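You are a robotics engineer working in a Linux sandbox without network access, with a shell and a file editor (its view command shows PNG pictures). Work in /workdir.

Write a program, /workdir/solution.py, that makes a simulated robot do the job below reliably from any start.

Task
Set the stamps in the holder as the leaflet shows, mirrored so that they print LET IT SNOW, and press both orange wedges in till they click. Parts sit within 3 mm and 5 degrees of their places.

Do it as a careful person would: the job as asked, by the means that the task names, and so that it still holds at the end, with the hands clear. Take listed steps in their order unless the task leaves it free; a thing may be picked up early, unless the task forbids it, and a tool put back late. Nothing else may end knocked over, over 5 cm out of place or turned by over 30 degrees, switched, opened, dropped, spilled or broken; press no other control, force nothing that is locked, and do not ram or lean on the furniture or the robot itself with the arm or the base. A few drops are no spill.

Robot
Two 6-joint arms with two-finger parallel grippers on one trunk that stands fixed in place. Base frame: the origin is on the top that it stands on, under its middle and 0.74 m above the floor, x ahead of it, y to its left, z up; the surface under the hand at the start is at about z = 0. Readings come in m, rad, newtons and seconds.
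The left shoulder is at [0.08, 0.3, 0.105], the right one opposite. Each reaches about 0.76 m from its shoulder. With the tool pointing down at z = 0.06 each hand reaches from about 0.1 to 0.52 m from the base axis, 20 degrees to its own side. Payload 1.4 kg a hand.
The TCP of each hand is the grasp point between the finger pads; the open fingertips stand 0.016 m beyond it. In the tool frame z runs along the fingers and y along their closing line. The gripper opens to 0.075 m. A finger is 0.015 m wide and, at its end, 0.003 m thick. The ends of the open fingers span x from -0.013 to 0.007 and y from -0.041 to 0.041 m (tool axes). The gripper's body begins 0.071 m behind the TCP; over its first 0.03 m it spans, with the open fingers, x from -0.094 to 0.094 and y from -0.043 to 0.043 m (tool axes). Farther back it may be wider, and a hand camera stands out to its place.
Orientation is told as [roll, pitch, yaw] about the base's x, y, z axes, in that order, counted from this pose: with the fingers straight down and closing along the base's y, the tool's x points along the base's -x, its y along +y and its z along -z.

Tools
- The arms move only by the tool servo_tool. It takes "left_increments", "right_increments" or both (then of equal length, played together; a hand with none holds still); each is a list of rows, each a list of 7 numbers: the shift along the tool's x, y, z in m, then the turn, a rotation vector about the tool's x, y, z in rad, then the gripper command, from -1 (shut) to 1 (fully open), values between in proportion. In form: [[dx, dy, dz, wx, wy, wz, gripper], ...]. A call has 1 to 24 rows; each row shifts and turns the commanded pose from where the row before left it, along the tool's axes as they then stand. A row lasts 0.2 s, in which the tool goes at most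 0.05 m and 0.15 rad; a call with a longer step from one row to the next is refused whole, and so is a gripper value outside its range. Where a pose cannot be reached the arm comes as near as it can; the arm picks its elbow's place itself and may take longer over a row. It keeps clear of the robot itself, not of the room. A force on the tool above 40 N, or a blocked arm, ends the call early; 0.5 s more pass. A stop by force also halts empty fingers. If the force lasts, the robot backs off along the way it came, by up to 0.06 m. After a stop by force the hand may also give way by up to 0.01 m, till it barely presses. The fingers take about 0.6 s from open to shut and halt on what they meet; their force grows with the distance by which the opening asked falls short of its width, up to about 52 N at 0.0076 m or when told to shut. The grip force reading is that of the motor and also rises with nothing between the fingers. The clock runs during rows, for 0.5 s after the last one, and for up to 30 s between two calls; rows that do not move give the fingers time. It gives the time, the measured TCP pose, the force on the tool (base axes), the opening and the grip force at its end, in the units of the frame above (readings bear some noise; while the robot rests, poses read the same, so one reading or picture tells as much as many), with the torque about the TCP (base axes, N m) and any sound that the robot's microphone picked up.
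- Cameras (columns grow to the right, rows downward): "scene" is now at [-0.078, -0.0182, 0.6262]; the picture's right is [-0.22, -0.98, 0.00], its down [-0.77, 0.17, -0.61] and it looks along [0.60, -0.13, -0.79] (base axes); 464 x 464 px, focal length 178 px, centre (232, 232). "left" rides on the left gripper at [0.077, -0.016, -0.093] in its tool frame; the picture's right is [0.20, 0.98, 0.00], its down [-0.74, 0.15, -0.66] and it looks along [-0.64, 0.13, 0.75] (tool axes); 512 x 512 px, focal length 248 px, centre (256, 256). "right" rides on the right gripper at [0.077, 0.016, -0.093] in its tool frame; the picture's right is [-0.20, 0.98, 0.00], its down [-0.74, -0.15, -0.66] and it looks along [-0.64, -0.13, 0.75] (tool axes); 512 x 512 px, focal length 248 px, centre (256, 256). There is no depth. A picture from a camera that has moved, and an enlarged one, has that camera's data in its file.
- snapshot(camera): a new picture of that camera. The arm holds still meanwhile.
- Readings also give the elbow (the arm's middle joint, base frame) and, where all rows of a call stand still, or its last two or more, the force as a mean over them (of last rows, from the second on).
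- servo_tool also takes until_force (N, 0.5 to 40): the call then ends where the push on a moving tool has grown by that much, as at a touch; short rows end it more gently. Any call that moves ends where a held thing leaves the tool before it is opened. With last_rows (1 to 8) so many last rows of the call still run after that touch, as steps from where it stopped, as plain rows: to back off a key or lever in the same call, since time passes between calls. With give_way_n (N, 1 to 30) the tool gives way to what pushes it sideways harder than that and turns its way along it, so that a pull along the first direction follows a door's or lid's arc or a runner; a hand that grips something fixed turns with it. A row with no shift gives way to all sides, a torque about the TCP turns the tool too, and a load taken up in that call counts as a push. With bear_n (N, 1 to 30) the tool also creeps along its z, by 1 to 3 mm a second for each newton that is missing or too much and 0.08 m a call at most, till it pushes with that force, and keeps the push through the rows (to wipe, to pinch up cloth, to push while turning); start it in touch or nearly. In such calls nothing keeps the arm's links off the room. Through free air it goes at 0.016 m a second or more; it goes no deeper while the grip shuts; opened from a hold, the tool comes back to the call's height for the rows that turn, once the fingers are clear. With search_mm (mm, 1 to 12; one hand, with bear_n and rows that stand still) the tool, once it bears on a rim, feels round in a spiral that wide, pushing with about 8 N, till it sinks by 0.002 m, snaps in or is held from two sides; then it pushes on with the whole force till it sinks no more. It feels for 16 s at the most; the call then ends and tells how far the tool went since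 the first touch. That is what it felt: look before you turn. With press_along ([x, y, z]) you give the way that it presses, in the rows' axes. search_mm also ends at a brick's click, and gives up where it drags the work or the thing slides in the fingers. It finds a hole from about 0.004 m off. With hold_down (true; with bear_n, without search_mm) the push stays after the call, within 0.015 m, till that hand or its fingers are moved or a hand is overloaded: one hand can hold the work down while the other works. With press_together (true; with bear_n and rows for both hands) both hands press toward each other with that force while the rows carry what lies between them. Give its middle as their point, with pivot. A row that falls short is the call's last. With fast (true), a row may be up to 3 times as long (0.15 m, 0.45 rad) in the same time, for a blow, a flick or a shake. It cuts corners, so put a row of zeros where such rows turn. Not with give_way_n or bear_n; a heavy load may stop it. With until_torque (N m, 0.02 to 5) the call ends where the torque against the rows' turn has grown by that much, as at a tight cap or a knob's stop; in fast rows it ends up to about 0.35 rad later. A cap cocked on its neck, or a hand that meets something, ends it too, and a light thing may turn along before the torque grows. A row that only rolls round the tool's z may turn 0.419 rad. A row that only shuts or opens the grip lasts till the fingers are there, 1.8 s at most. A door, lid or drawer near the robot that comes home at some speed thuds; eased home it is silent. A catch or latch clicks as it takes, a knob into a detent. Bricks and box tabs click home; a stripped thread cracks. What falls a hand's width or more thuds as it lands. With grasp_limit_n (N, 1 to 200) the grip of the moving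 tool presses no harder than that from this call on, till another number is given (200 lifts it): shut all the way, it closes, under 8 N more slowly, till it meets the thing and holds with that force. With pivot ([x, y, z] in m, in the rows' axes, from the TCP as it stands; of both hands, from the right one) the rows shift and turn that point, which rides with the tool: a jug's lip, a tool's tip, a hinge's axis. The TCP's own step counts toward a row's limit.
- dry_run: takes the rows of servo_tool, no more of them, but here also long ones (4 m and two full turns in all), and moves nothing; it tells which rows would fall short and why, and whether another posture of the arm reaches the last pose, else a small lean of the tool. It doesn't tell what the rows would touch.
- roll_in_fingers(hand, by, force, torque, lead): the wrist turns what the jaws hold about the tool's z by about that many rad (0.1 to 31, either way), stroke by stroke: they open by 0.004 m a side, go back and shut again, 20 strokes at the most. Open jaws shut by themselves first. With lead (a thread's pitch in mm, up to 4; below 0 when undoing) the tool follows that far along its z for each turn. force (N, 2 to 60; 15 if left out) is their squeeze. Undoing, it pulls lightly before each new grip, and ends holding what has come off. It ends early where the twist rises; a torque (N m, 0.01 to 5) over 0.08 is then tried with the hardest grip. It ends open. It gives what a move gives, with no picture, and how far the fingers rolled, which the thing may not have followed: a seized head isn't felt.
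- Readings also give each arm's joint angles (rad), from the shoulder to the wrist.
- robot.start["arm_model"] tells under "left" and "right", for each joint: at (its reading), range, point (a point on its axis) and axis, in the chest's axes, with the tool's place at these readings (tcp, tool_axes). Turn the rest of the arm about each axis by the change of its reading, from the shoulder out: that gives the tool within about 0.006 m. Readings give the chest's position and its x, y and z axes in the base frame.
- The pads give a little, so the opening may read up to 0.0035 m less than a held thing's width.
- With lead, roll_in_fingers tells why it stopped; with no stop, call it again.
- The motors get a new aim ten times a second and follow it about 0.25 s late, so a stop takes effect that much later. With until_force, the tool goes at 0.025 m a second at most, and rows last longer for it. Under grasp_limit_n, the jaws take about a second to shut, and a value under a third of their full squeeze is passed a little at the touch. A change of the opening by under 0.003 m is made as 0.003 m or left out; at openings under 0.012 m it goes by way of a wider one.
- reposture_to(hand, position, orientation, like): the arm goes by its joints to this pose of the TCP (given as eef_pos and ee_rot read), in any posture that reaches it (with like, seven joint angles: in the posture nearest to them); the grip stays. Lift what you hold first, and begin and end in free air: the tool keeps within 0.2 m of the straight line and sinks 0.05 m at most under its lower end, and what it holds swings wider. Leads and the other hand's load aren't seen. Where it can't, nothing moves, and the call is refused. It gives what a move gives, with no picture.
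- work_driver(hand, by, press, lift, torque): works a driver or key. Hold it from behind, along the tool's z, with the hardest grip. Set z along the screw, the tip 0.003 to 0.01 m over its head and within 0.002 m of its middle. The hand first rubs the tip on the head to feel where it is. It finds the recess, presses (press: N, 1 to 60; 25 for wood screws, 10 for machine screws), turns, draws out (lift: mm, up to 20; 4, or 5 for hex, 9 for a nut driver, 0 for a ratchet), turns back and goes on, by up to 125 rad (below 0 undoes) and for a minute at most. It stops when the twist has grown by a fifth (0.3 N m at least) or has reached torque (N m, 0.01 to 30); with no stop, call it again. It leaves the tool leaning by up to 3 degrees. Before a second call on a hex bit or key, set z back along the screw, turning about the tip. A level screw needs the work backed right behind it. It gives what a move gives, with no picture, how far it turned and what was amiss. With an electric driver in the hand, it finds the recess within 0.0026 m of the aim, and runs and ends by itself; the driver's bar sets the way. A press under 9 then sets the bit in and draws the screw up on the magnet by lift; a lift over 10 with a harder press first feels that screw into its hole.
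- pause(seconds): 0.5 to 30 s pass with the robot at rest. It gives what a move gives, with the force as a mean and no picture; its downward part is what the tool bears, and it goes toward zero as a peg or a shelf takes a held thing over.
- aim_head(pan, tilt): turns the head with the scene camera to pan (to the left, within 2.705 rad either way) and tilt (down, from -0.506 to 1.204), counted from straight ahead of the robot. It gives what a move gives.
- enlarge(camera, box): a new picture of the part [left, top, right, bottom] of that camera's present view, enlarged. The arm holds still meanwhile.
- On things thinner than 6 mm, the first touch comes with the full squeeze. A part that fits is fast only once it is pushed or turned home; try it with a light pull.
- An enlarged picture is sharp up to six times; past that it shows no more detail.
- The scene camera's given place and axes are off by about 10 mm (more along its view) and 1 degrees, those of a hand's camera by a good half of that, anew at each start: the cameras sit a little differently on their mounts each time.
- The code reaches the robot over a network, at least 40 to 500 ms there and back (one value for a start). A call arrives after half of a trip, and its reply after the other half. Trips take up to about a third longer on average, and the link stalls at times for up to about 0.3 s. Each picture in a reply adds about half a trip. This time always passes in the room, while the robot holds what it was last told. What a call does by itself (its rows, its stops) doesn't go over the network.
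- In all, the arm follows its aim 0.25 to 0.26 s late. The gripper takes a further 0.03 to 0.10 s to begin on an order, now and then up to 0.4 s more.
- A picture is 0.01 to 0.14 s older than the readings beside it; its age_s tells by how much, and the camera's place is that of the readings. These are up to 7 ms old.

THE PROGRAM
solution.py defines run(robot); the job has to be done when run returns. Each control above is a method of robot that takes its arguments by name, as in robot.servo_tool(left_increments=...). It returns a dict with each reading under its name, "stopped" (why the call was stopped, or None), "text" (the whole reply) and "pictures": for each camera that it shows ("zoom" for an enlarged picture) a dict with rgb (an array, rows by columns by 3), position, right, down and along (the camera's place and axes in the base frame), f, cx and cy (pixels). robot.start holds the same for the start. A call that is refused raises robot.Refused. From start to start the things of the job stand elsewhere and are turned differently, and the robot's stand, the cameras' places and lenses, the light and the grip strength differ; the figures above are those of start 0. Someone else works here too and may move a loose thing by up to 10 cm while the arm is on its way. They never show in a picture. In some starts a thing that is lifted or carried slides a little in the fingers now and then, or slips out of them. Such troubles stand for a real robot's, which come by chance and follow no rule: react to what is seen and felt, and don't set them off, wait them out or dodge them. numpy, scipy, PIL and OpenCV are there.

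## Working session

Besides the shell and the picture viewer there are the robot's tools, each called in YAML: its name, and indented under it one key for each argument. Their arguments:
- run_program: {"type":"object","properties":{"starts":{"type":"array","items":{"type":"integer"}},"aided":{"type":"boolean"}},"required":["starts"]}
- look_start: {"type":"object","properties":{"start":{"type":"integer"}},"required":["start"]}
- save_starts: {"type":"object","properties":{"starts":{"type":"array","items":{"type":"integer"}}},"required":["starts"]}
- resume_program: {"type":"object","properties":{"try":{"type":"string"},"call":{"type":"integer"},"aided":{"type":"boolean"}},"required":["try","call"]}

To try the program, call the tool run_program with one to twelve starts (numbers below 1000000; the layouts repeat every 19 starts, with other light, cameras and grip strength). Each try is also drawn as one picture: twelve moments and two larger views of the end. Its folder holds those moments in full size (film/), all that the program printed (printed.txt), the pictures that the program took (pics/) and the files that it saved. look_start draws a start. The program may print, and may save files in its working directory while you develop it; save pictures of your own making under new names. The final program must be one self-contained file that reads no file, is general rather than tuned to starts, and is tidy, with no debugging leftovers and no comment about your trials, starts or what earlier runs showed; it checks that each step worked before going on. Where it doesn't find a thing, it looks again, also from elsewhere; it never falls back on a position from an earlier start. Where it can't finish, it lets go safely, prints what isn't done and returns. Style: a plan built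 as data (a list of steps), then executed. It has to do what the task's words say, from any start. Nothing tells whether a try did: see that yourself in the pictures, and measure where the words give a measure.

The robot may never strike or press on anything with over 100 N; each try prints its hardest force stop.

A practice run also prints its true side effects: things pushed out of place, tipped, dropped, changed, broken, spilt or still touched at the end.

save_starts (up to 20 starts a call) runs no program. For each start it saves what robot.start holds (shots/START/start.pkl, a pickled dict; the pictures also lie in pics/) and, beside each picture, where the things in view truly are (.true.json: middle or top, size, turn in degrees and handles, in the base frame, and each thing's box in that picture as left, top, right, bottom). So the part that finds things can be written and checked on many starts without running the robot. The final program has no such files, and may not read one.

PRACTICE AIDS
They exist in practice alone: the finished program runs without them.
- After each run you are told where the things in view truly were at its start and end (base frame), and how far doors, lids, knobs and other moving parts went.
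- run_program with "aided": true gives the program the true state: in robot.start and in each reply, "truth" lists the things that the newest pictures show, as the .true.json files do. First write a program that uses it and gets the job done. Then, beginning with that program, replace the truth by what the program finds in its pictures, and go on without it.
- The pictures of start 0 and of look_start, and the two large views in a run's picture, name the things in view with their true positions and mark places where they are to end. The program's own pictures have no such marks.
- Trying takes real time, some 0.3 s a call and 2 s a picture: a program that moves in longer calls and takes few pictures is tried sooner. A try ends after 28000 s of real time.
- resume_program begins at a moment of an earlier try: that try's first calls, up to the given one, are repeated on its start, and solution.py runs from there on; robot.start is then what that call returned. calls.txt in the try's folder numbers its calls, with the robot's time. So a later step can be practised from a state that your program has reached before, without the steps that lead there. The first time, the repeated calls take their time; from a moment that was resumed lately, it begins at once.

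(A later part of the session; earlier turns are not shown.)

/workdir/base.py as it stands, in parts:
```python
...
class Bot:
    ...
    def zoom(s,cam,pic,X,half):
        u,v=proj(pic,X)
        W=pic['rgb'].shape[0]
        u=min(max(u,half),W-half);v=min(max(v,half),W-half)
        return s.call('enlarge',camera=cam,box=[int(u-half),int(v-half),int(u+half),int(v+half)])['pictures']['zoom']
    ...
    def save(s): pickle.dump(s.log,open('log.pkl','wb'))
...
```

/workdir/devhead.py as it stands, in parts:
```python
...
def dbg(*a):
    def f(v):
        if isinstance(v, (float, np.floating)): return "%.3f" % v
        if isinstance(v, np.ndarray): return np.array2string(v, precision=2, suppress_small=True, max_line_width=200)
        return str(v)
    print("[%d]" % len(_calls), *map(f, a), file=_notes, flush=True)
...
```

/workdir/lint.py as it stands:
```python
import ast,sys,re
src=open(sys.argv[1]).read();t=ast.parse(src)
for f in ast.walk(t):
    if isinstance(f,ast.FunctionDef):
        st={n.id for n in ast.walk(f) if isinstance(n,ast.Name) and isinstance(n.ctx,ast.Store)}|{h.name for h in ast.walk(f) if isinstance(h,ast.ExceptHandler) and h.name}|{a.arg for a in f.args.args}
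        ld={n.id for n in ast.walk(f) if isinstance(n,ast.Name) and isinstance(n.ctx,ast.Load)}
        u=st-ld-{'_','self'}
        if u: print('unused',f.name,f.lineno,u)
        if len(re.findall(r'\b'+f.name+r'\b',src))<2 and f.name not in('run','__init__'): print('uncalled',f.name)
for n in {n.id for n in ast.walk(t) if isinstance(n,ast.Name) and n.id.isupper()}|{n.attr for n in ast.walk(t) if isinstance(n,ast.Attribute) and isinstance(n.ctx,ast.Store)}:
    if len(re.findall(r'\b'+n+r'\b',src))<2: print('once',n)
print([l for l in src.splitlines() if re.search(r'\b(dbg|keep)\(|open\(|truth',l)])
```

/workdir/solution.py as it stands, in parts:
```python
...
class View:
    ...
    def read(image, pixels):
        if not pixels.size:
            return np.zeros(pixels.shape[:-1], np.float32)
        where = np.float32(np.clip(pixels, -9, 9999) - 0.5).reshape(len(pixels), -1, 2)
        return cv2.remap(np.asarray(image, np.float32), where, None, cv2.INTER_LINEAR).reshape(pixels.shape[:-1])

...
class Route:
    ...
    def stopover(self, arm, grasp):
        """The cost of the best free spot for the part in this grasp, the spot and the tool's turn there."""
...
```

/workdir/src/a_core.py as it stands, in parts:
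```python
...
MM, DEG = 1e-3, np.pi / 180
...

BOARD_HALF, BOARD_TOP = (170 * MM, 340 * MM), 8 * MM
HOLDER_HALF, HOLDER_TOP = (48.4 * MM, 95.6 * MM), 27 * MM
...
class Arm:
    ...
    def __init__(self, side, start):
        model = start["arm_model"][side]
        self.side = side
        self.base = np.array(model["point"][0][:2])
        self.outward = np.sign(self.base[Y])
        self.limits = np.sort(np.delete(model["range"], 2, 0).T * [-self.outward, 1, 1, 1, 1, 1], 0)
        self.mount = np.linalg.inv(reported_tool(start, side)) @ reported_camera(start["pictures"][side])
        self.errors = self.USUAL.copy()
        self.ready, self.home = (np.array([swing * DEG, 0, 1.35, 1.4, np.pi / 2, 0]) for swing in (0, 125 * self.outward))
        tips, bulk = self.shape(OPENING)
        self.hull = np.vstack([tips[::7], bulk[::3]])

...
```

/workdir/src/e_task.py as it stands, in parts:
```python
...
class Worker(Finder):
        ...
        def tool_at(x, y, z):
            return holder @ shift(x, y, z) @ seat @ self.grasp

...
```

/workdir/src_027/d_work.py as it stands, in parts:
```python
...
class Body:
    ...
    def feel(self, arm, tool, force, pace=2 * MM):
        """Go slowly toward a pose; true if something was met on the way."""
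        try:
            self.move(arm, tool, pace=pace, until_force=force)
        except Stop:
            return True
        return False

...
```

```bash
cd /workdir && cat src/d_work.py
```

```text
# ---------------------------------------------------------------------------- moving and looking

class Mishap(Exception):
    """A move did not go as planned; the step may be tried again."""


class Stop(Mishap):
    """The robot ended a move early."""


class Body:
    """The robot's arms and cameras, in true poses."""

    FULLY_OPEN = 75 * MM

    def __init__(self, robot):
        self.robot, start = robot, robot.start
        self.arms = [Arm(side, start) for side in ("right", "left")]
        self.table = Table(self.arms)
        self.joints = {arm: arm.inverse(reported_tool(start, arm.side)) for arm in self.arms}
        self.aim = dict(self.joints)
        self.opening = {arm: self.FULLY_OPEN for arm in self.arms}
        self.lenses, self.gains = dict(start["pictures"]), {}
        self.scene_error = np.eye(4)
        self.readings, self.clicks = start, 0
        self.held, self.grasp, self.active = None, None, None
        self.in_doubt, self.chance = False, np.random.default_rng(0)

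    def tool(self, arm):
        return arm.tool(self.joints[arm])

    def width(self, arm):
        return self.readings[arm.side + "_gripper_width"]

    def lose(self, part):
        """Forget a part, but not to look where it was."""
        self.table.parts.remove(part)
        self.table.leads.append(np.r_[at(part.pose)[:2], np.mean(self.table.supports(at(part.pose))) + STAMP_SIDE / 2])

    def play(self, arm, rows, **options):
        grip = 2 * self.opening[arm] / self.FULLY_OPEN - 1
        for first in range(0, len(rows), 24):
            increments = [[*map(float, row), grip] for row in rows[first:first + 24]]
            try:
                reply = self.robot.servo_tool(**{arm.side + "_increments": increments}, **options)
            except self.robot.Refused as refusal:
                self.aim[arm] = self.joints[arm]
                raise Mishap(f"a move was refused: {refusal}") from None
            self.readings = reply
            self.joints[arm] = arm.inverse(reported_tool(reply, arm.side))
            self.clicks += bool(re.search("heard:.*(snap|click)", reply["text"]))
            dbg("  play", arm.side, len(increments), "t", reply["t"], at(self.tool(arm)) * 1e3, "F", reply[arm.side + "_wrist_force"], "w", self.width(arm), reply["stopped"] or "", [l for l in reply["text"].split("\n") if l[:5] not in ("left_", "right", "chest", "head ", "left ") and l[:2] != "t:" or "reach" in l] or "")
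            dropped = self.held and self.width(arm) < 8 * MM
            if dropped or reply["stopped"] or "out of reach" in reply["text"]:
                self.aim[arm] = self.joints[arm]
                if dropped:
                    self.held.put(self.tool(arm) @ np.linalg.inv(self.grasp))
                    self.lose(self.held)
                    self.held = None
                    raise Mishap("the part slipped out")
                raise Stop(reply["stopped"]) if reply["stopped"] else Mishap("a pose was out of reach")

    def follow(self, arm, waypoints, pace=0.04, **options):
        """Drive through joint waypoints in as few rows as the pace allows; a repeated one is a halt."""
        rows, here = [], self.aim[arm]
        for leg in np.split(waypoints, np.flatnonzero((np.diff(waypoints, axis=0) == 0).all(1)) + 1):
            leg = np.vstack([here, leg])
            distance, angle = apart(arm.forward(leg[:-1]), arm.forward(leg[1:]))
            effort = np.maximum.reduce([distance / pace, angle / 0.13, abs(np.diff(leg, axis=0)).max(1) / 0.2])
            run = np.r_[0, np.cumsum(effort + 1e-9)]
            where = np.linspace(0, run[-1], int(run[-1]) + 2)
            poses = arm.forward(vectors(*(np.interp(where, run, joint) for joint in leg.T)))
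            rows += [*step_between(poses[:-1], poses[1:]), np.zeros(6)]
            here = leg[-1]
        self.aim[arm] = here
        self.play(arm, rows, **options)

    def settle(self, arm, share=0.25):
        """In free air, let part of what the arm trails its command count toward the next move."""
        self.aim[arm] = self.aim[arm] + share * (self.joints[arm] - self.aim[arm])

    def straight(self, arm, start, end):
        """Joint waypoints along a straight line, ending with a halt."""
        joints = arm.joints_for(start @ twist(np.r_[np.linspace(0, 1, 7)[1:], 1][:, None] * step_between(start, end)))
        if (arm.slack(joints) < -0.03).any():
            raise Mishap("a pose is out of reach")
        return joints

    def move(self, arm, *tools, pace=0.012, **options):
        """Go straight from pose to pose."""
        poses = [arm.tool(self.aim[arm]), *tools]
        self.follow(arm, np.vstack([self.straight(arm, a, b) for a, b in zip(poses, tools)])[:-1], pace, **options)
        dbg("  off", step_between(tools[-1], self.tool(arm)) / np.repeat([MM, DEG], 3))

    def feel(self, arm, tool, force, pace=2 * MM):
        """Go slowly toward a pose; true if something was met on the way."""
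        try:
            self.move(arm, tool, pace=pace, until_force=force)
        except Stop:
            return True
        return False

    def travel(self, arm, joints, margin=12 * MM):
        """Go over everything on the table to these joint readings, once the other arm is at home."""
        if self.active not in (None, arm):
            self.go_home(self.active)
        self.active = arm
        points = np.vstack(arm.shape(max(self.opening[arm], OPENING)))
        if self.held:
            points = np.vstack([points, carry(np.linalg.inv(self.grasp), self.held.solid.envelope)])
        skyline = self.table.terrain(self.held).widened(margin + 2 * MM, SKYLINE)
        self.follow(arm, find_path(skyline, arm, points, self.aim[arm], joints, margin))
        self.settle(arm)
        if apart(arm.forward(self.joints[arm]), arm.forward(joints))[0] > 20 * MM:
            raise Mishap("the arm fell short")

    def go_home(self, arm):
        self.active = None
        self.travel(arm, arm.home, 30 * MM)
        self.active = None

    def set_fingers(self, arm, opening):
        self.opening[arm] = opening
        self.play(arm, np.zeros((1, 6)))

    def release(self, arm):
        self.set_fingers(arm, min(self.width(arm) + 11 * MM, self.FULLY_OPEN))

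    def look(self, arm=None, around=None):
        """A picture from a hand's camera or else the scene's, enlarged round some points if they are given."""
        camera = arm.side if arm else "scene"
        if around is None:
            picture = self.lenses[camera] = self.robot.snapshot(camera=camera)["pictures"][camera]
        else:
            lens = self.lenses[camera]
            size = len(lens["rgb"])
            place = self.tool(arm) @ arm.eye() if arm else reported_camera(lens) @ self.scene_error
            local = carry(np.linalg.inv(place), around)
            pixels = size / 2 + lens["f"] * local[:, :2] / np.maximum(local[:, 2:], 0.02)
            side = int(np.clip(np.ptp(pixels, axis=0).max(), size / 6, size - 2))
            left, top = (int(v) for v in np.clip((pixels.min(0) + pixels.max(0) - side) / 2, 0, size - side))
            picture = self.robot.enlarge(camera=camera, box=[left, top, left + side, top + side])["pictures"]["zoom"]
        if self.gains.get(camera) is None:
            self.gains[camera] = white_balance([picture])
        gains = self.gains[camera]
        return View(picture, self.tool(arm) @ arm.eye() if arm else reported_camera(picture) @ self.scene_error,
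                    np.ones(3, np.float32) if gains is None else gains)


class Finder(Body):
    """Finds the holder and the parts, and calibrates the arms."""

    def clear_the_view(self):
        for arm in self.arms:
            self.go_home(arm)

    def holder_from_above(self):
        """The holder's pose and the close picture that shows it; the head looks round for it if need be."""
        for pan in (None, 0.0, -0.5, 0.5):
            if pan is not None:
                self.robot.aim_head(pan=pan, tilt=0.95)
            rough = self.look().find_holder(0.6)
            if rough is not None:
                view = self.look(around=carry(rough, 1.4 * rectangle(*HOLDER_HALF)))
                holder = view.find_holder(0.6)
                if holder is not None:
                    arrows = carry(holder @ HALF_TURNS, grid([38.5, 40.5], [-2, 0, 2], [0]) * MM)
                    return holder @ HALF_TURNS[view.sample(view.red_ink, arrows).sum(1).argmax()], view
        raise Trouble("the holder is not in sight")

    def find_holder(self):
        holder, view = self.holder_from_above()
        self.adopt(Calibration(self.arms, moved_to(holder, view.point_at(view.pixels(at(holder)), HOLDER_TOP))))
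        self.align_scene(holder, view)

    def align_scene(self, holder, view):
        """Correct the scene camera's pose so that it sees the holder where it is, and map the table."""
        self.scene_error = self.scene_error @ np.linalg.inv(view.place) @ self.table.holder @ np.linalg.inv(holder) @ view.place
        dbg("scene error", step_between(np.eye(4), self.scene_error) / np.repeat([MM, DEG], 3))
        self.table.lay_out(self.look())

    def calibrate(self, side):
        """Look at the holder from postures that differ as much as can be."""
        arm = next(arm for arm in self.arms if arm.side == side)
        holder = self.table.holder
        joints, cameras = lookouts(self.table, arm, at(holder), [0.22, 0.29, 0.36], 40 * MM, np.array([-20, 0, 20]) * DEG)
        corners = carry(np.linalg.inv(cameras), carry(holder, rectangle(*HOLDER_HALF)))
        slopes = corners[..., :2] / corners[..., 2:]
        framed = (abs(slopes) < 0.88).all((1, 2)) & (slopes[..., Y] < 0.12).all(1)
        steep = unit(at(cameras) - at(holder))[:, Z] > 0.55
        joints = joints[framed & steep]
        if not len(joints):
            raise Trouble(f"the {side} camera cannot get the holder in view")
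        novelty = 9 - norm(joints - np.median(joints, 0))
        prior, sightings, most = self.calibration, [], 0
        for _ in range(14):
            chosen = joints[novelty.argmax()]
            novelty = np.minimum(novelty, norm((joints - chosen) * [1, 1, 1, 1, 1, 0.5]))
            try:
                self.travel(arm, chosen, 35 * MM)
            except Mishap:
                self.recover()
                continue
            view = self.look(arm, carry(self.table.holder, rectangle(*np.add(HOLDER_HALF, 45 * MM))))
            sighting = self.sight_holder(arm, view)
            if sighting:
                sightings.append(sighting)
                calibration, agreeing = prior.after(arm, sightings)
                if agreeing > most:
                    most = agreeing
                    self.adopt(calibration)
            if most >= 6:
                break
        if most < 4:
            raise Trouble(f"the {side} arm could not be calibrated")
        dbg("errors", most, len(sightings), arm.errors / np.r_[[DEG] * 10, [MM] * 3, [DEG] * 3], at(self.table.holder) * 1e3)
        self.opening[arm] = OPENING
        self.go_home(arm)

    def sight_holder(self, arm, view):
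        """The arm's joint readings and the holder's pose in its camera's frame, if the view shows it whole."""
        holder = view.find_holder(0.9)
        if holder is None:
            return None
        return self.joints[arm], np.linalg.inv(view.place) @ nearest(holder @ HALF_TURNS, self.table.holder)

    def adopt(self, calibration):
        """Take the arms' errors and the place of the holder, with all that is set in it, from a calibration."""
        self.calibration, self.table.holder = calibration, calibration.holder(calibration.state)
        for arm in self.arms:
            arm.errors = calibration.errors(arm, calibration.state)
        for part in sum(self.table.rows, []):
            part.put(self.table.holder @ part.seat)

    def sense_holder(self, arm):
        """The holder's pose as the hand camera sees it from close by; it is sought anew if it has been moved."""
        holder, share = self.look(arm).fit_holder(self.table.holder)
        keep("sense", arm.side, arm.errors, self.joints[arm], holder)
        dbg("  holder", share, step_between(self.table.holder, holder) / np.repeat([MM, DEG], 3))
        if share < 0.3:
            self.recover()
            looks = []
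            for _ in range(4):
                view = self.visit(at(self.table.holder), [0.29, 0.36], looks, radius=None, arms=[arm])
                sighting = view and self.sight_holder(arm, view)
                if sighting:
                    self.adopt(self.calibration.after(arm, [sighting])[0])
                    break
            raise Mishap("the holder is not where it was")
        return holder

    def survey(self):
        """Find and read all the parts."""
        self.align_scene(*self.holder_from_above())
        self.search(self.table.complete)
        dbg("parts", [(part.name, (at(part.pose) * 1e3).round().tolist(), round(float(part.pose[Z, Z]), 2)) for part in self.table.parts])

    def search(self, done):
        """Look from above, then with the hands all over the table, till what is wanted has been found."""
        self.table.dead_ends = []
        self.glance()
        self.follow_leads()
        if done():
            return
        if self.active:
            self.go_home(self.active)
            self.glance()
            self.follow_leads()
        low, high = self.table.region()
        spots = grid(np.arange(0.1, high[X], 0.18), np.arange(low[Y] + 0.1, high[Y], 0.18), [0.02])
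        hidden_first = np.argsort(np.min([norm(spots[:, :2] - arm.base - [0.08, 0.08 * arm.outward]) for arm in self.arms], 0)
                                  + 0.5 * (spots[:, Y] > 0))
        for spot in spots[hidden_first]:
            if done():
                return
            view = self.visit(spot, [0.28, 0.36], [], radius=None)
            if view:
                self.notice(view)
                self.follow_leads()

    def glance(self):
        """Note from above whatever looks like a part and is not known."""
        low, high = self.table.region()
        middle = (low[Y] + high[Y]) / 2
        for ys in ((low[Y] + 0.05, middle + 0.03), (middle - 0.03, high[Y] - 0.05)):
            self.notice(self.look(around=grid([0.05, high[X]], ys, [0.02])))

    def unexplained(self, view, parts):
        """The patches in a view that look like parts on the table, other than these."""
        low, high = self.table.region()
        pixels = grid(np.arange(view.size[1]), np.arange(view.size[0]))[:, ::-1] + 0.5
        points = view.point_at(pixels, 0.034)[:, :2]
        mask = view.parts & ((points > low) & (points < high)).all(1).reshape(view.parts.shape)
        mask &= 1 - view.cover(carry(self.table.holder @ shift(41 * MM, 0, 0), rectangle(7 * MM, 10 * MM)))
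        for part in parts:
            if view.within(view.pixels(at(part.pose)), -100):
                mask &= 1 - view.cover(carry(part.pose, part.solid.envelope * 1.25))
        return mask

    def notice(self, view):
        table = self.table
        mask = self.unexplained(view, table.parts)
        for point in view.blobs(cv2.morphologyEx(mask, cv2.MORPH_OPEN, disc(2))):
            known = [*table.leads, *table.dead_ends]
            if point[X] < table.board[:, X].max() + 8 * MM and all(norm(point - other) > 18 * MM for other in known):
                table.leads.append(point)
        dbg("leads", len(table.leads))

    def follow_leads(self):
        table = self.table
        while table.leads:
            lead = min(table.leads, key=lambda point: point[Y])
            looks, count = [], len(table.parts)
            for _ in range(3):
                view = self.visit(lead, [0.17, 0.22, 0.3], looks)
                if view is None:
                    break
                self.examine(view)
                if any(norm(at(part.pose) - lead) < 25 * MM for part in table.parts) or view.sample(view.parts, lead + 0.5 * STAMP_SOLID.corners).mean() < 0.1:
                    break
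            if len(table.parts) <= count:
                table.dead_ends.append(lead)
            table.leads = [other for other in table.leads if other is not lead]

    def visit(self, point, distances, looks, faces=None, radius=65 * MM, arms=None):
        """Take a picture of a point with a hand, from a new direction or one that shows certain faces."""
        options = []
        for arm in arms or self.arms:
            joints, cameras = lookouts(self.table, arm, point, distances, 18 * MM)
            away = unit(at(cameras) - point)
            costs = (3 * abs(away[:, Z] - 0.82) + 4 * norm(at(cameras) - point) + 0.5 * (arm is not self.active)
                     + 0.15 * abs(joints - self.joints[arm]).max(1, initial=0) + 0.25 * self.chance.random(len(joints)))
            for look in looks:
                costs += 4 * np.maximum(away @ look - 0.6, 0)
            if faces is not None:
                costs -= 3 * np.clip(away @ faces.T, 0, 0.7).sum(1)
            options += [(cost, arm, q, look) for cost, q, look in zip(costs, joints, away)]
        for _ in range(3):
            if not options:
                break
            _, arm, joints, look = min(options, key=lambda option: option[0])
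            if not self.held:
                self.opening[arm] = OPENING
            try:
                self.travel(arm, joints)
            except Mishap as mishap:
                dbg("MISHAP", mishap)
                self.recover()
                options = [option for option in options if option[1] is not arm or norm(option[2] - joints) > 0.6]
                continue
            looks.append(look)
            return self.look(arm, cloud(point, radius) if radius else None)
        return None

    def examine(self, view):
        """Bring the list of loose parts up to date with a close picture; returns the parts that it shows."""
        table = self.table
        mask = self.unexplained(view, sum(table.rows, []))
        view.holder, view.veil = table.holder, view.veil | view.parts & ~mask
        rest, seen = mask.copy(), []
        for _ in range(6):
            _, thickness, _, pixel = cv2.minMaxLoc(cv2.distanceTransform(np.pad(rest, 1), cv2.DIST_L2, 3)[1:-1, 1:-1])
            point = view.point_at(np.array(pixel, float), 20 * MM)
            if thickness < 6 * MM * view.scale(point):
                break
            solid, score, pose = view.find_part(rest, point, table.supports(point), table.loose())
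            rest &= 1 - cv2.circle(0 * rest, pixel, int(thickness), 1, -1)
            dbg(" part?", "wedge" if solid is WEDGE_SOLID else "stamp", score, at(pose) * 1e3)
            if score < 0.75 or not view.shows_well(carry(pose, solid.corners)):
                continue
            rest &= 1 - view.cover(carry(pose, solid.envelope * 1.1))
            mask &= 1 - view.cover(carry(pose, solid.envelope * 1.1))
            near = [part for part in table.loose() if part.solid is solid and norm(at(part.pose) - at(pose)) < 16 * MM]
            part = near[0] if near else Part(solid, pose)
            dbg("  moved", step_between(part.body, nearest(pose @ CUBE_TURNS, part.body)) / np.repeat([MM, DEG], 3) if near else "new")
            part.saw(view, pose)
            dbg("  is", part.name, np.sort(part.match.ravel())[:-4:-1], "up", part.pose[Z, :3], "yaw", np.arctan2(part.pose[Y, X], part.pose[X, X]) / DEG - 90)
            table.parts += [] if near else [part]
            seen.append(part)
        for part in table.loose():
            points = carry(part.pose, 0.5 * part.solid.corners)
            if part not in seen and view.shows_well(points) and view.sample(mask | view.dark, points).mean() < 0.3:
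                dbg("  gone", part.name)
                table.parts.remove(part)
        table.leads = [lead for lead in table.leads if all(norm(at(part.pose) - lead) > 12 * MM for part in seen)]
        return seen

    def recover(self):
        """Rise clear of whatever the hand has met and take up an easy posture."""
        arm = self.active
        if arm is None:
            return
        with contextlib.suppress(Mishap):
            if not self.held and self.width(arm) > self.opening[arm] + 8 * MM:
                self.release(arm)
            if self.tool(arm)[Z, 3] < 0.08:
                self.move(arm, hovering(self.tool(arm), 30 * MM))
        with contextlib.suppress(Mishap):
            self.travel(arm, arm.ready)
```

```bash
cd /workdir && cat src/e_task.py; echo ------; cat devhead.py
```

```text
# ---------------------------------------------------------------------------- the job

def seat_of(row, place):
    """The pose, in the holder's frame, of the part at a place in a row, counted from the right."""
    y = -SLOT_HALF[Y] + (place + 0.5) * STAMP_SIDE
    if ROWS[row][place] != WEDGE:
        return shift(SLOT_X[row], y, STAMP_SIDE / 2 - SLOT_DEPTH)
    return shift(SLOT_X[row], (y - STAMP_SIDE / 2 + SLOT_HALF[Y]) / 2, WEDGE_SOLID.top - SLOT_DEPTH)


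class Worker(Finder):
    """Carries the parts to their seats."""

    GAP, POISE = 5 * MM, SLOT_DEPTH + 3 * MM
    TOLERANCE = np.array([0.8 * MM, 2 * MM, 3 * MM, 3 * DEG, 1.5 * DEG, 1 * DEG])

    def set_part(self, row, place):
        """Fill a place in a row, and again any earlier one that has come undone."""
        seated, part = self.table.rows[row], None
        self.in_doubt, self.clicks = ROWS[row][place] == WEDGE, 0
        for _ in range(30):
            try:
                if not self.held:
                    self.take_stock(seated)
                    part = self.choose(ROWS[row][len(seated)], part)
                    self.pick_up(part, seat_of(row, len(seated)))
                self.deliver(row)
            except Mishap as mishap:
                dbg("MISHAP", mishap)
                self.in_doubt = True
                self.recover()
            if len(seated) > place:
                return
        raise Trouble(f"{ROWS[row][len(seated)]} could not be set")

    def take_stock(self, seated):
        """When in doubt, account for every part; a row with a fault is undone from its open end."""
        table = self.table
        self.follow_leads()
        if self.in_doubt and not table.strays():
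            faults = self.misplaced(seated)
            if not table.complete():
                self.search(table.complete)
            if faults and not table.strays():
                dbg("UNDO", [part.name for part in faults])
                seated.pop().seat = None
            self.in_doubt = False
        for name in NAMES:
            if [part.name for part in table.parts].count(name) > KIT.count(name) and table.named(name):
                min(table.named(name), key=lambda part: part.match.max()).forget()

    def misplaced(self, parts):
        """Look at the holder, from several sides if need be; returns those parts that are not seen in their seats."""
        looks = []
        for _ in range(4):
            view = self.visit(at(self.table.holder), [0.22, 0.26, 0.3], looks, radius=115 * MM)
            if view is not None:
                holder, _ = view.fit_holder(self.table.holder)
                parts = [part for part in parts if not view.shows_seated(part.name, holder @ part.seat)]
                self.examine(view)
                if not parts:
                    break
        return parts

    def choose(self, name, last):
        """The part to take next: a stray on the holder, the one in work, one with the right face or one unread."""
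        table = self.table

        def candidates():
            return table.strays() or table.named(name) or (table.named(None) if name != WEDGE else [])

        for _ in range(3):
            for part in table.named(None):
                while part in candidates() and part.name is None and len(part.looks) < 2:
                    faces = (part.body @ FACES)[part.suspicion() > -0.4, :3, Z]
                    view = self.visit(at(part.pose), [0.17, 0.22, 0.3], part.looks, faces)
                    if view is None:
                        break
                    self.examine(view)
            if candidates():
                return min(candidates(), key=lambda part: (part is not last, norm(at(part.pose) - at(table.holder))))
            self.search(candidates)
        raise Trouble(f"{name} was not found")

    def pick_up(self, wanted, seat):
        """Pick up the wanted part or, if it is hemmed in, a neighbour."""
        by_distance = sorted((norm(at(part.pose) - at(wanted.pose)), i) for i, part in enumerate(self.table.loose()))
        for part in [self.table.loose()[i] for distance, i in by_distance if distance < 70 * MM]:
            self.route = Route(self.table, part, seat)
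            cost, arm, tool, skew = self.route.first_grip()
            dbg("PICK", part.name, arm.side, cost, at(tool) * 1e3, "tilt", np.arcsin(tool[Z, X]) / DEG, "skew", skew / DEG)
            if np.isfinite(cost):
                break
        else:
            raise Trouble(f"{wanted.name or 'a stamp'} cannot be gripped where it lies")
        try:
            self.opening[arm] = opening_for(skew)
            self.travel(arm, arm.joints_for(hovering(tool)))
            self.grip(arm, part, self.aim_grip(arm, part, tool), skew)
        except Mishap:
            self.table.bans.append((arm, tool))
            raise
        self.in_doubt |= part in self.table.strays()
        if skew or self.table.strays():
            self.route.tries = 0
        part.looks = []
        self.move(arm, hovering(self.tool(arm)))
        self.check_grasp(arm, 2 * MM)

    def aim_grip(self, arm, part, tool):
        """Look at the part from just above it and fit the tool's pose to what is seen."""
        expected, name = part.pose, part.name
        if part not in self.examine(self.look(arm, cloud(at(expected), 55 * MM))):
            if part in self.table.parts:
                self.lose(part)
            raise Mishap("the part is not where it was")
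        tool = part.pose @ np.linalg.inv(expected) @ tool
        reach = Reach(self.table, arm, part, self.opening[arm])
        tool = shift(0, 0, np.clip(4 * MM - reach.terrain.clearance(tool, reach.tips), 0, 3 * MM)) @ tool
        if part.name != name or apart(part.pose, expected)[1] > 12 * DEG or np.isinf(reach.cost(tool)):
            raise Mishap("the part needs another grip")
        return tool

    def lower(self, arm, tool, leeway):
        if self.feel(arm, tool, 10, 4 * MM) and apart(self.tool(arm), tool)[0] > leeway:
            raise Mishap("the fingers met something")

    def grip(self, arm, part, tool, skew):
        """Shut the fingers on the part; their opening tells whether they hold it, and how far it is still askew."""
        self.move(arm, hovering(tool, 26 * MM))
        self.settle(arm)
        self.lower(arm, tool, 5 * MM)
        self.set_fingers(arm, 0)
        grasps = np.linalg.inv(swivelled(part.pose, skew * np.linspace(0, 1, 7))) @ tool
        misfits = abs(np.ptp(grasps[:, :3, Y] @ part.solid.envelope.T, axis=1) - self.width(arm) - 1.2 * MM)
        if misfits.min() > 3.3 * MM:
            self.set_fingers(arm, max(opening_for(skew), self.width(arm) + 6 * MM))
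            raise Mishap("the grip missed")
        x, _, z, _, pitch, _ = step_between(tool, self.tool(arm))
        self.held, self.grasp = part, grasps[misfits.argmin()] @ shift(x, 0, z) @ turn(Y, pitch)

    def check_grasp(self, arm, sideways=0.3 * MM):
        """Measure how the part lies between the fingers, in case it has slid."""
        part, tool = self.held, self.tool(arm)
        expected = tool @ np.linalg.inv(self.grasp)
        view = self.look(arm, cloud(at(expected), 33 * MM))
        keep("grasp", part.name, arm.errors, self.grasp, view.place, tool)
        pose = view.find_held(part.solid, expected, tool, sideways)
        dbg("  grasp", at(np.linalg.inv(tool) @ pose) / MM, at(np.linalg.inv(self.grasp)) / MM, step_between(moved_to(tool, 0), moved_to(pose @ self.grasp, 0))[3:] / DEG)
        self.grasp = np.linalg.inv(pose) @ tool
        part.put(pose)

    def deliver(self, row):
        """Take the held part to the row's next seat if this grip allows, else to a free spot."""
        arm, part, seated = self.active, self.held, self.table.rows[row]
        if part.name != ROWS[row][len(seated)]:
            self.route.tries = 0
        planned = GRASPS[nearest_grasp(self.grasp)]
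        goal, planned_goal = self.route.goal(arm, self.grasp), self.route.goal(arm, planned)
        if goal is None:
            if planned_goal is not None:
                self.table.bans.append((arm, planned_goal @ planned))
            self.put_down(arm)
            return
        try:
            self.insert(arm, np.linalg.inv(self.table.holder) @ goal)
        except Mishap:
            self.route.tries -= 1
            if self.route.tries == 0:
                self.table.bans.append((arm, goal @ self.grasp))
            raise
        seated.append(part)

    def put_down(self, arm):
        cost, spot, tool = self.route.stopover(arm, self.grasp)
        dbg("PUT", cost, spot, None if tool is None else np.arcsin(tool[Z, X]) / DEG)
        if spot is None:
            raise Trouble("there is no free spot to put a part down")

        def landing(height):
            pose = tool @ np.linalg.inv(self.grasp)
            return moved_to(pose, spot + [0, 0, self.held.solid.rest_height(pose) + height]) @ self.grasp

        try:
            self.travel(arm, arm.joints_for(landing(HOVER)))
            self.check_grasp(arm)
            if self.feel(arm, landing(9 * MM), 9, 4 * MM):
                self.table.leads.append(spot + [0, 0, STAMP_SIDE / 2])
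                raise Mishap("the spot is taken")
        except Mishap:
            self.route.forgo(spot)
            raise
        self.feel(arm, landing(-5 * MM), 6, 1.5 * MM)
        dbg("  landed", step_between(landing(0), self.tool(arm)) / np.repeat([MM, DEG], 3))
        self.let_go(arm)

    def let_go(self, arm):
        self.held.put(level(self.tool(arm) @ np.linalg.inv(self.grasp)))
        self.held = None
        self.release(arm)
        self.move(arm, hovering(self.tool(arm), 32 * MM))

    def insert(self, arm, seat):
        """Lower the held part into the slot, slide it up to its neighbour and let go."""
        part = self.held
        gap, push = (1 * MM, 0) if part.name == WEDGE else (self.GAP, -3 * MM)

        def tool_at(x, y, z):
            return holder @ shift(x, y, z) @ seat @ self.grasp

        def miss(x, y, z):
            return step_between(holder @ shift(at(seat) + [x, y, z]),
                                self.tool(arm) @ np.linalg.inv(self.grasp) @ moved_to(seat, 0).T)

        holder = self.table.holder
        self.travel(arm, arm.joints_for(tool_at(0, gap, 38 * MM)))
        holder = self.sense_holder(arm)
        self.check_grasp(arm)
        self.move(arm, tool_at(0, gap, 32 * MM))
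        if self.feel(arm, tool_at(0, gap, self.POISE + 1 * MM), 12, 4 * MM):
            raise Mishap("something is in the way over the slot")
        for sideways in np.array([0, 0, 1.5, -1.5, 3, -3]) * MM:
            for _ in range(4):
                self.settle(arm, 0.4)
                holder = self.sense_holder(arm)
                dbg("  aim", miss(sideways, gap, self.POISE) / np.repeat([MM, DEG], 3))
                if (abs(miss(sideways, gap, self.POISE)) < self.TOLERANCE).all():
                    break
                self.move(arm, tool_at(sideways, gap, self.POISE), pace=4 * MM)
            met = self.feel(arm, tool_at(sideways, gap, 3 * MM), 15, 1.5 * MM)
            dbg("  IN", met, miss(0, gap, 0) / np.repeat([MM, DEG], 3))
            if miss(0, gap, 0)[Z] < 7 * MM:
                break
            self.move(arm, tool_at(sideways, gap, self.POISE + 2 * MM), pace=4 * MM)
            self.check_grasp(arm)
        else:
            raise Mishap("the part does not enter the slot")
        tips = carry(seat @ self.grasp, arm.shape(STAMP_SIDE)[0])
        for wiggle in np.array([0, 1.5, -1.5]) * DEG:
            self.move(arm, swivelled(tool_at(0, push, 2.5 * MM - min(tips[:, Z].min(), 0)), wiggle), pace=2 * MM)
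            self.feel(arm, swivelled(tool_at(0, push, -4 * MM), wiggle), 7, 1.5 * MM)
            dbg("  floor", miss(0, 0, 0) / np.repeat([MM, DEG], 3))
            if part.name == WEDGE or (miss(0, 0, 0)[[Y, Z]] < [2 * MM, 3 * MM]).all():
                break
        self.let_go(arm)
        holder = self.sense_holder(arm)
        view = self.look(arm, cloud(at(holder @ seat), 40 * MM))
        keep("seated", part.name, holder, seat, view.place)
        if not view.shows_seated(part.name, holder @ seat):
            raise Mishap("the part does not sit right")
        part.put(self.table.holder @ seat)
        part.seat = seat

    def press_wedge(self, row):
        """Press a row's wedge straight down till it clicks: under the flat fingertips, or else held by its top."""
        seat, wedge = seat_of(row, ROWS[row].index(WEDGE)), self.table.rows[row][-1]
        on_top = seat @ shift(0, 0, WEDGE_SOLID.top) @ HALF_TURNS @ DOWN @ shift(2 * MM, 0, -16 * MM)
        astride = seat @ shift(0, 0, 4 * MM) @ turn(Z, 90 * DEG) @ turn(Y, np.arange(-15, 16, 5) * DEG) @ GRIP
        for grips, opening in [(on_top, 6 * MM), (astride, OPENING)] * 3:
            tools = shift(0, 0, 4 * MM) @ self.table.holder @ grips
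            costs = np.array([Reach(self.table, arm, wedge, opening).cost(tools) + 0.5 * (arm is not self.active)
                              for arm in self.arms])
            which, best = np.unravel_index(costs.argmin(), costs.shape)
            dbg("PRESS", self.arms[which].side, opening, costs, self.clicks)
            if np.isinf(costs.min()):
                continue
            try:
                self.press(self.arms[which], grips[best], opening)
            except Mishap as mishap:
                dbg("MISHAP", mishap)
                self.recover()
            if self.clicks:
                return
            self.table.bans.append((self.arms[which], tools[best]))
        raise Trouble("the wedge does not click")

    def press(self, arm, grip, opening):
        self.opening[arm] = opening
        self.travel(arm, arm.joints_for(shift(0, 0, 30 * MM) @ self.table.holder @ grip))
        for height in (22 * MM, 11 * MM):
            tool = self.sense_holder(arm) @ grip
            self.move(arm, shift(0, 0, height) @ tool, pace=4 * MM)
            self.settle(arm)
        self.lower(arm, tool, 9 * MM)
        tool = shift(0, 0, max(self.tool(arm)[Z, 3] - tool[Z, 3], 0)) @ tool
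        if opening == OPENING:
            self.set_fingers(arm, 0)
        for depth in np.arange(5, 31, 2.5) * MM:
            self.move(arm, shift(0, 0, -depth) @ tool, pace=1.5 * MM)
            dbg("  depth", depth * 1e3, self.readings[arm.side + "_wrist_force"], self.clicks)
            if self.clicks or self.readings[arm.side + "_wrist_force"][Z] > 31:
                break
        self.move(arm, tool, pace=4 * MM)
        self.set_fingers(arm, opening)
        self.move(arm, hovering(tool, 30 * MM))

    def check_rows(self):
        """Make sure that every part sits in its place in the finished holder."""
        faults = self.misplaced(sum(self.table.rows, []))
        if faults:
            raise Trouble("not seen in place: " + ", ".join(part.name for part in faults))

    def withdraw(self):
        """Put down what is held and take the hands away."""
        for _ in range(4):
            try:
                if self.held:
                    self.put_down(self.active)
                if self.active:
                    self.go_home(self.active)
                return
            except (Mishap, Trouble):
                self.recover()
        raise Trouble("the hands could not be withdrawn")


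def make_plan():
    """The job as a list of steps: what each achieves, the Worker's method and its arguments."""
    plan = [("clear the view", Worker.clear_the_view, ()),
            ("find the holder", Worker.find_holder, ()),
            ("calibrate the right arm", Worker.calibrate, ("right",)),
            ("calibrate the left arm", Worker.calibrate, ("left",)),
            ("find the parts", Worker.survey, ())]
    for row, names in enumerate(ROWS):
        for place, name in enumerate(names):
            plan.append((f"set {name} in row {row + 1}", Worker.set_part, (row, place)))
        plan.append((f"press the wedge of row {row + 1} home", Worker.press_wedge, (row,)))
    return plan + [("check both rows", Worker.check_rows, ()), ("withdraw the hands", Worker.withdraw, ())]


def run(robot):
    worker, plan = Worker(robot), make_plan()
    for done, (_, action, arguments) in enumerate(plan):
        dbg("=====", plan[done][0])
        try:
            action(worker, *arguments)
        except (Trouble, Mishap) as trouble:
            print(f"Stopped: {trouble}. Not done: " + "; ".join(step[0] for step in plan[done:]))
            with contextlib.suppress(Trouble, Mishap):
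                worker.withdraw()
            return
    print("Done: both rows are set and both wedges have clicked.")
------
import pickle as _pk, time as _tm
_notes = open("notes.txt", "w") if __name__ != "prog" else None
_calls = []
def dbg(*a):
    def f(v):
        if isinstance(v, (float, np.floating)): return "%.3f" % v
        if isinstance(v, np.ndarray): return np.array2string(v, precision=2, suppress_small=True, max_line_width=200)
        return str(v)
    print("[%d]" % len(_calls), *map(f, a), file=_notes, flush=True)
_kept = []
def keep(*a): _kept.append((len(_calls),) + a)
class _Logged:
    def __init__(s, r): s.r, s.start, s.Refused = r, r.start, r.Refused
    def __getattr__(s, name):
        def call(**k):
            try: out = getattr(s.r, name)(**k)
            except s.Refused as e:
                _calls.append((name, k, {"refused": str(e)})); dbg("REFUSED", e); raise
            _calls.append((name, k, out if "pictures" not in out else {**out, "pictures": {c: {**p, "rgb": cv2.imencode(".png", p["rgb"])[1]} for c, p in out["pictures"].items()}}))
            return out
        return call
_run = run
def run(robot):
    t = _tm.process_time()
    try: _run(_Logged(robot))
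    finally:
        dbg("cpu", _tm.process_time() - t)
        _pk.dump((robot.start, _calls), open("log.pkl", "wb"))
        _pk.dump(_kept, open("kept.pkl", "wb"))
```

```bash
cd /workdir && ls runs | tail -12; ls start0/pics; ls pics | head -80; cat t7.py
```

```text
026_start165
026_start169
026_start170
026_start177
027_start159
027_start166
027_start167
027_start168
027_start171
027_start172
027_start182
027_start201
000_left.json
000_left.png
000_right.json
000_right.png
000_scene.json
000_scene.png
a.png
b.png
c1.png
calls.png
col.png
fit.png
fit46.png
fit48.png
fit50.png
hand.png
m1.png
m2.png
trunk.png
from dev import *
st,calls=log(sys.argv[1]);ims=[]
for n in eval(sys.argv[2]):
    r=unpack(calls[n-1][2])
    if 'pictures' not in r or not r['pictures']: continue
    rgb=np.clip(255*(list(r['pictures'].values())[0]['rgb']/255.)**0.75,0,255).astype(np.uint8).copy()
    cv2.putText(rgb,str(n),(5,25),0,0.8,(255,255,0),2);ims.append(rgb)
sheet(ims,int(sys.argv[3]) if len(sys.argv)>3 else 3,'pics/calls.png',int(sys.argv[4]) if len(sys.argv)>4 else 400)
```

View /workdir/start0/pics/000_right.png

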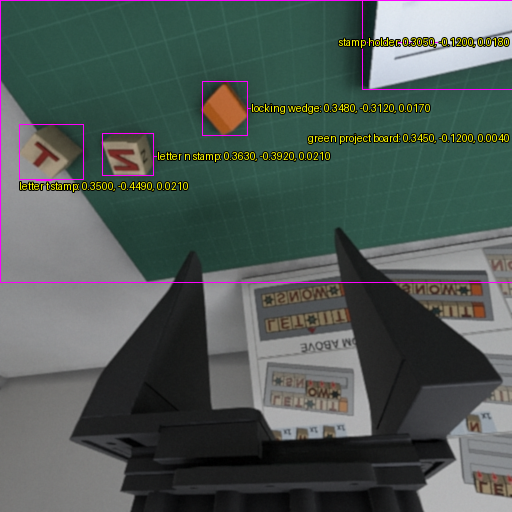

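View /workdir/start0/pics/000_scene.png

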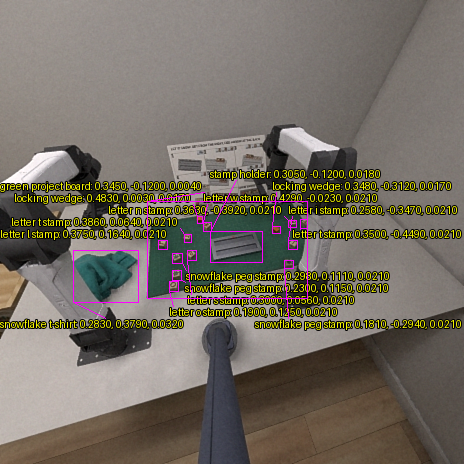

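```bash
cd /workdir && ls runs | head -20; ls runs/001* runs/001*/pics | head -50; cat x_cap.py | head -40
```

```text
002_start1
003_start11
004_start0
005_start0
005_start11
006_start0
007_start8
008_start8
009_start8
010_start8
011_start8
012_start3
012_start8
013_start3
014_start3
015_start3
016_start3
017_start3
018_start3
019_start100
def _cap(self,name,row,place):
    seat=seat_of(row,place)
    part=self.choose(name,None)
    self.pick_up(Route(self.table,part,seat))
    arm=self.active
    entry=shift(0,20*MM,0)@seat
    self.travel(arm, arm.joints_for(hovering(self.table.holder @ entry @ self.grasp, 32 * MM)))
    holder,view=self.sense(arm)
    self.check_grasp(arm)
    for dx in (0,0,0.7,-0.7,1.4,-1.4,2.1,-2.1,2.8,-2.8,0):
        e=shift(dx*MM,0,0)@entry
        self.move(arm,holder@shift(0,0,13*MM)@e@self.grasp,pace=4*MM); self.settle(arm)
        holder,view=self.sense(arm)
        self.move(arm,holder@shift(0,0,12.5*MM)@e@self.grasp,pace=4*MM); self.settle(arm)
        before=step_between(holder@entry,self.tool(arm)@np.linalg.inv(self.grasp))
        met=self.feel(arm,holder@shift(0,0,3*MM)@e@self.grasp,18,1.5*MM)
        dbg("CAP",dx,met,before/np.repeat([MM,DEG],3),step_between(holder@entry,self.tool(arm)@np.linalg.inv(self.grasp))/np.repeat([MM,DEG],3))
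        self.check_grasp(arm)
        self.move(arm,holder@shift(0,0,15*MM)@e@self.grasp,pace=4*MM); self.settle(arm)
    self.move(arm,holder@shift(0,0,12.5*MM)@entry@self.grasp,pace=4*MM); self.settle(arm)
    self.feel(arm,holder@shift(0,0,2*MM)@entry@self.grasp,18,1.5*MM)
    for dy in (3,1,0,-1,-2,-3,-4,-6,0):
        self.move(arm,holder@shift(0,dy*MM,2*MM)@seat@self.grasp,pace=2*MM)
        h,view=self.sense(arm)
        dbg("PUSH",dy,step_between(holder@seat,self.tool(arm)@np.linalg.inv(self.grasp))/np.repeat([MM,DEG],3))
    self.check_grasp(arm)
    self.feel(arm,holder@shift(0,0,-6*MM)@seat@self.grasp,8,1*MM)
    dbg("FLOOR",step_between(holder@seat,self.tool(arm)@np.linalg.inv(self.grasp))/np.repeat([MM,DEG],3))
    self.check_grasp(arm)
    self.let_go(arm)
    self.sense(arm)
Worker.cap=_cap
_mp=make_plan
def make_plan(): return _mp()[:5]+[("cap","cap",("L",0,0))]ls: cannot access 'runs/001*': No such file or directory
ls: cannot access 'runs/001*/pics': No such file or directory
```

```bash
cd /workdir && ls runs/002_start1 runs/002_start1/pics runs/003_start11/pics runs/004_start0/pics | head -90
```

```text
runs/002_start1:
pics

runs/002_start1/pics:
000_left.json
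000_left.png
000_right.json
000_right.png
000_scene.json
000_scene.png

runs/003_start11/pics:
000_left.json
000_left.png
000_right.json
000_right.png
000_scene.json
000_scene.png
001_zoom.json
001_zoom.png
002_zoom.json
002_zoom.png
003_zoom.json
003_zoom.png
004_zoom.json
004_zoom.png
005_zoom.json
005_zoom.png
006_zoom.json
006_zoom.png
007_zoom.json
007_zoom.png
008_zoom.json
008_zoom.png

runs/004_start0/pics:
000_left.json
000_left.png
000_right.json
000_right.png
000_scene.json
000_scene.png
026_right.json
026_right.png
027_zoom.json
027_zoom.png
030_right.json
030_right.png
031_zoom.json
031_zoom.png
033_right.json
033_right.png
035_zoom.json
035_zoom.png
037_right.json
037_right.png
038_zoom.json
038_zoom.png
041_right.json
041_right.png
042_zoom.json
042_zoom.png
045_right.json
045_right.png
046_zoom.json
046_zoom.png
050_right.json
050_right.png
051_zoom.json
051_zoom.png
054_right.json
054_right.png
055_zoom.json
055_zoom.png
056_scene.json
056_scene.png
057_zoom.json
057_zoom.png
059_scene.json
059_scene.png
060_zoom.json
060_zoom.png
061_right.json
061_right.png
```

```bash
cd /workdir && python3 -c "
from PIL import Image
import glob
fs=sorted(glob.glob('runs/003_start11/pics/*zoom.png'))
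W=Image.new('RGB',(4*464,2*464))
for i,f in enumerate(fs): W.paste(Image.open(f).resize((464,464)),(i%4*464,i//4*464))
W.save('pics/a.png')"
```

```text
(no output)
```

View /workdir/pics/a.png

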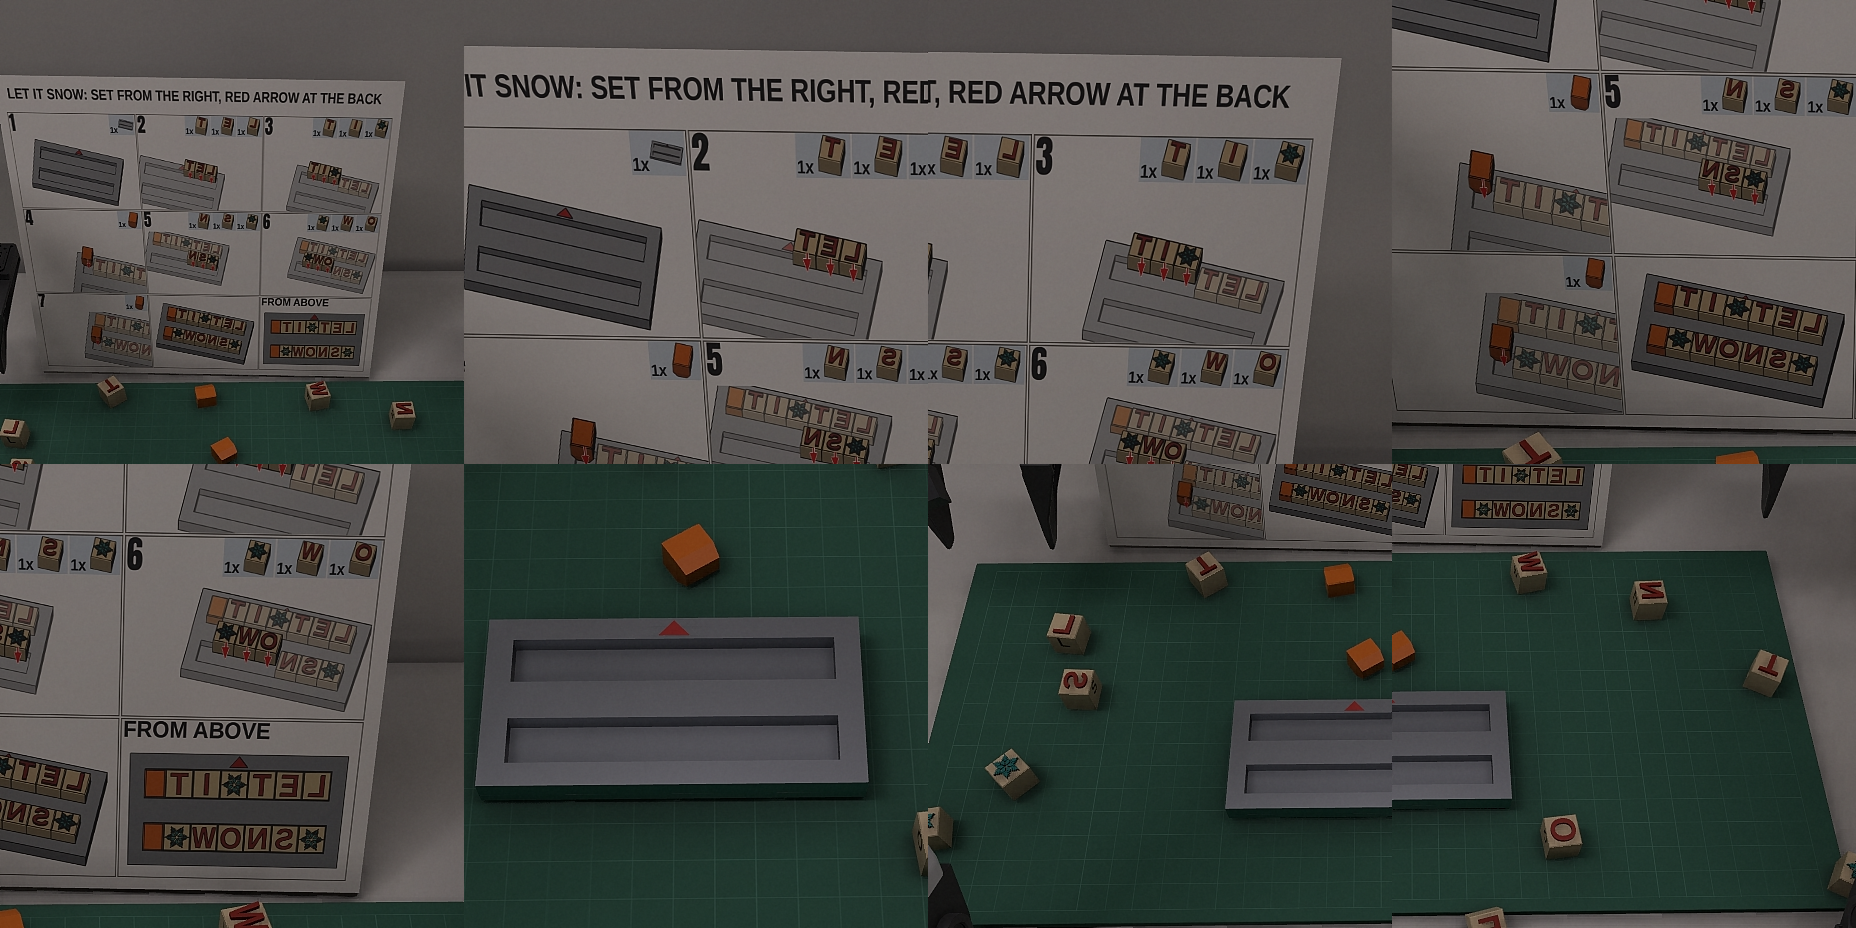

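```bash
cd /workdir && cp -r src src_028pre && python3 - <<'EOF'
import re
def sub(f, a, b, n=1):
    p='src/'+f; s=open(p).read()
    assert s.count(a)>=1, (f,a)
    if n: assert s.count(a)==n, (f,a,s.count(a))
    open(p,'w').write(s.replace(a,b))
sub('a_core.py','BOARD_HALF, BOARD_TOP = (170 * MM, 340 * MM), 8 * MM','BOARD_TOP = 8 * MM')
sub('a_core.py','''        self.ready, self.home = (np.array([swing * DEG, 0, 1.35, 1.4, np.pi / 2, 0]) for swing in (0, 125 * self.outward))
''','''        self.ready = np.array([0, 0, 1.35, 1.4, np.pi / 2, 0])
        self.home = np.r_[125 * DEG * self.outward, self.ready[1:]]
''')
for f in ('d_work.py','e_task.py'):
    sub(f,'except Mishap as mishap:','except Mishap:',0)
    sub(f,'dbg("MISHAP", mishap)','dbg("MISHAP", __import__("sys").exc_info()[1])',0)
sub('e_task.py','''        cost, spot, tool = self.route.stopover(arm, self.grasp)
        dbg("PUT", cost, spot''','''        _, spot, tool = self.route.stopover(arm, self.grasp)
        dbg("PUT", _, spot''')
sub('e_task.py','''            met = self.feel(arm, tool_at(sideways, gap, 3 * MM), 15, 1.5 * MM)
            dbg("  IN", met, ''','''            self.feel(arm, tool_at(sideways, gap, 3 * MM), 15, 1.5 * MM)
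            dbg("  IN", ''')
EOF
python3 mk.py final; python3 lint.py solution.py; awk 'length>120{print NR": "$0}' solution.py; grep -n -B3 '^# ------' solution.py | cat -A | cut -c1-100 | head -70
```

```text
[]
896:         return heights + [HOLDER_TOP + height for height in (-SLOT_DEPTH, 0, STAMP_SIDE - SLOT_DEPTH) if on_holder.any()]
1012:                 [(picks[arm][:, REST_APPROACHES] + np.minimum(self.holding[arm] + self.awkward, 20)[REST_GRASPS]).min(-1)
1284:         self.scene_error = self.scene_error @ np.linalg.inv(view.place) @ self.table.holder @ np.linalg.inv(holder) @ view.place
1291:         joints, cameras = lookouts(self.table, arm, at(holder), [0.22, 0.29, 0.36], 40 * MM, np.array([-20, 0, 20]) * DEG)
1372:         hidden_first = np.argsort(np.min([norm(spots[:, :2] - arm.base - [0.08, 0.08 * arm.outward]) for arm in self.arms], 0)
1419:                 if any(norm(at(part.pose) - lead) < 25 * MM for part in table.parts) or view.sample(view.parts, lead + 0.5 * STAMP_SOLID.corners).mean() < 0.1:
36-    """A step could not be done."""$
37-$
38-$
39:# ---------------------------------------------------------------------------- geometry$
--$
164-    return moved_to(twist(np.r_[0, 0, 0, lean]) @ pose, at(pose))$
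165-$
166-$
167:# ---------------------------------------------------------------------------- the arms$
--$
340-            return self, 0$
341-        return result, 1 + sum(result.update(arm, *sighting) for sighting in sightings[-2::-1])$
342-$
343:# ---------------------------------------------------------------------------- shapes of the kit
--$
446-GLYPH_PICTURES = {name: glyph_picture(*glyph) for name, glyph in GLYPHS.items()}$
447-$
448-$
449:# ---------------------------------------------------------------------------- pictures$
--$
804-        self.name, self.looks = None, []$
805-        self.sight[:] = self.match[:] = 0$
806-$
807:# ---------------------------------------------------------------------------- what stands where
--$
921-        return spots[abs(terrain.under(spots) - BOARD_TOP) < MM]$
922-$
923-$
924:# ---------------------------------------------------------------------------- grips and routes$
--$
1106-    return best[1]$
1107-$
1108-$
1109:# ---------------------------------------------------------------------------- moving and looki
--$
1494-            self.travel(arm, arm.ready)$
1495-$
1496-$
1497:# ---------------------------------------------------------------------------- the job$
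```

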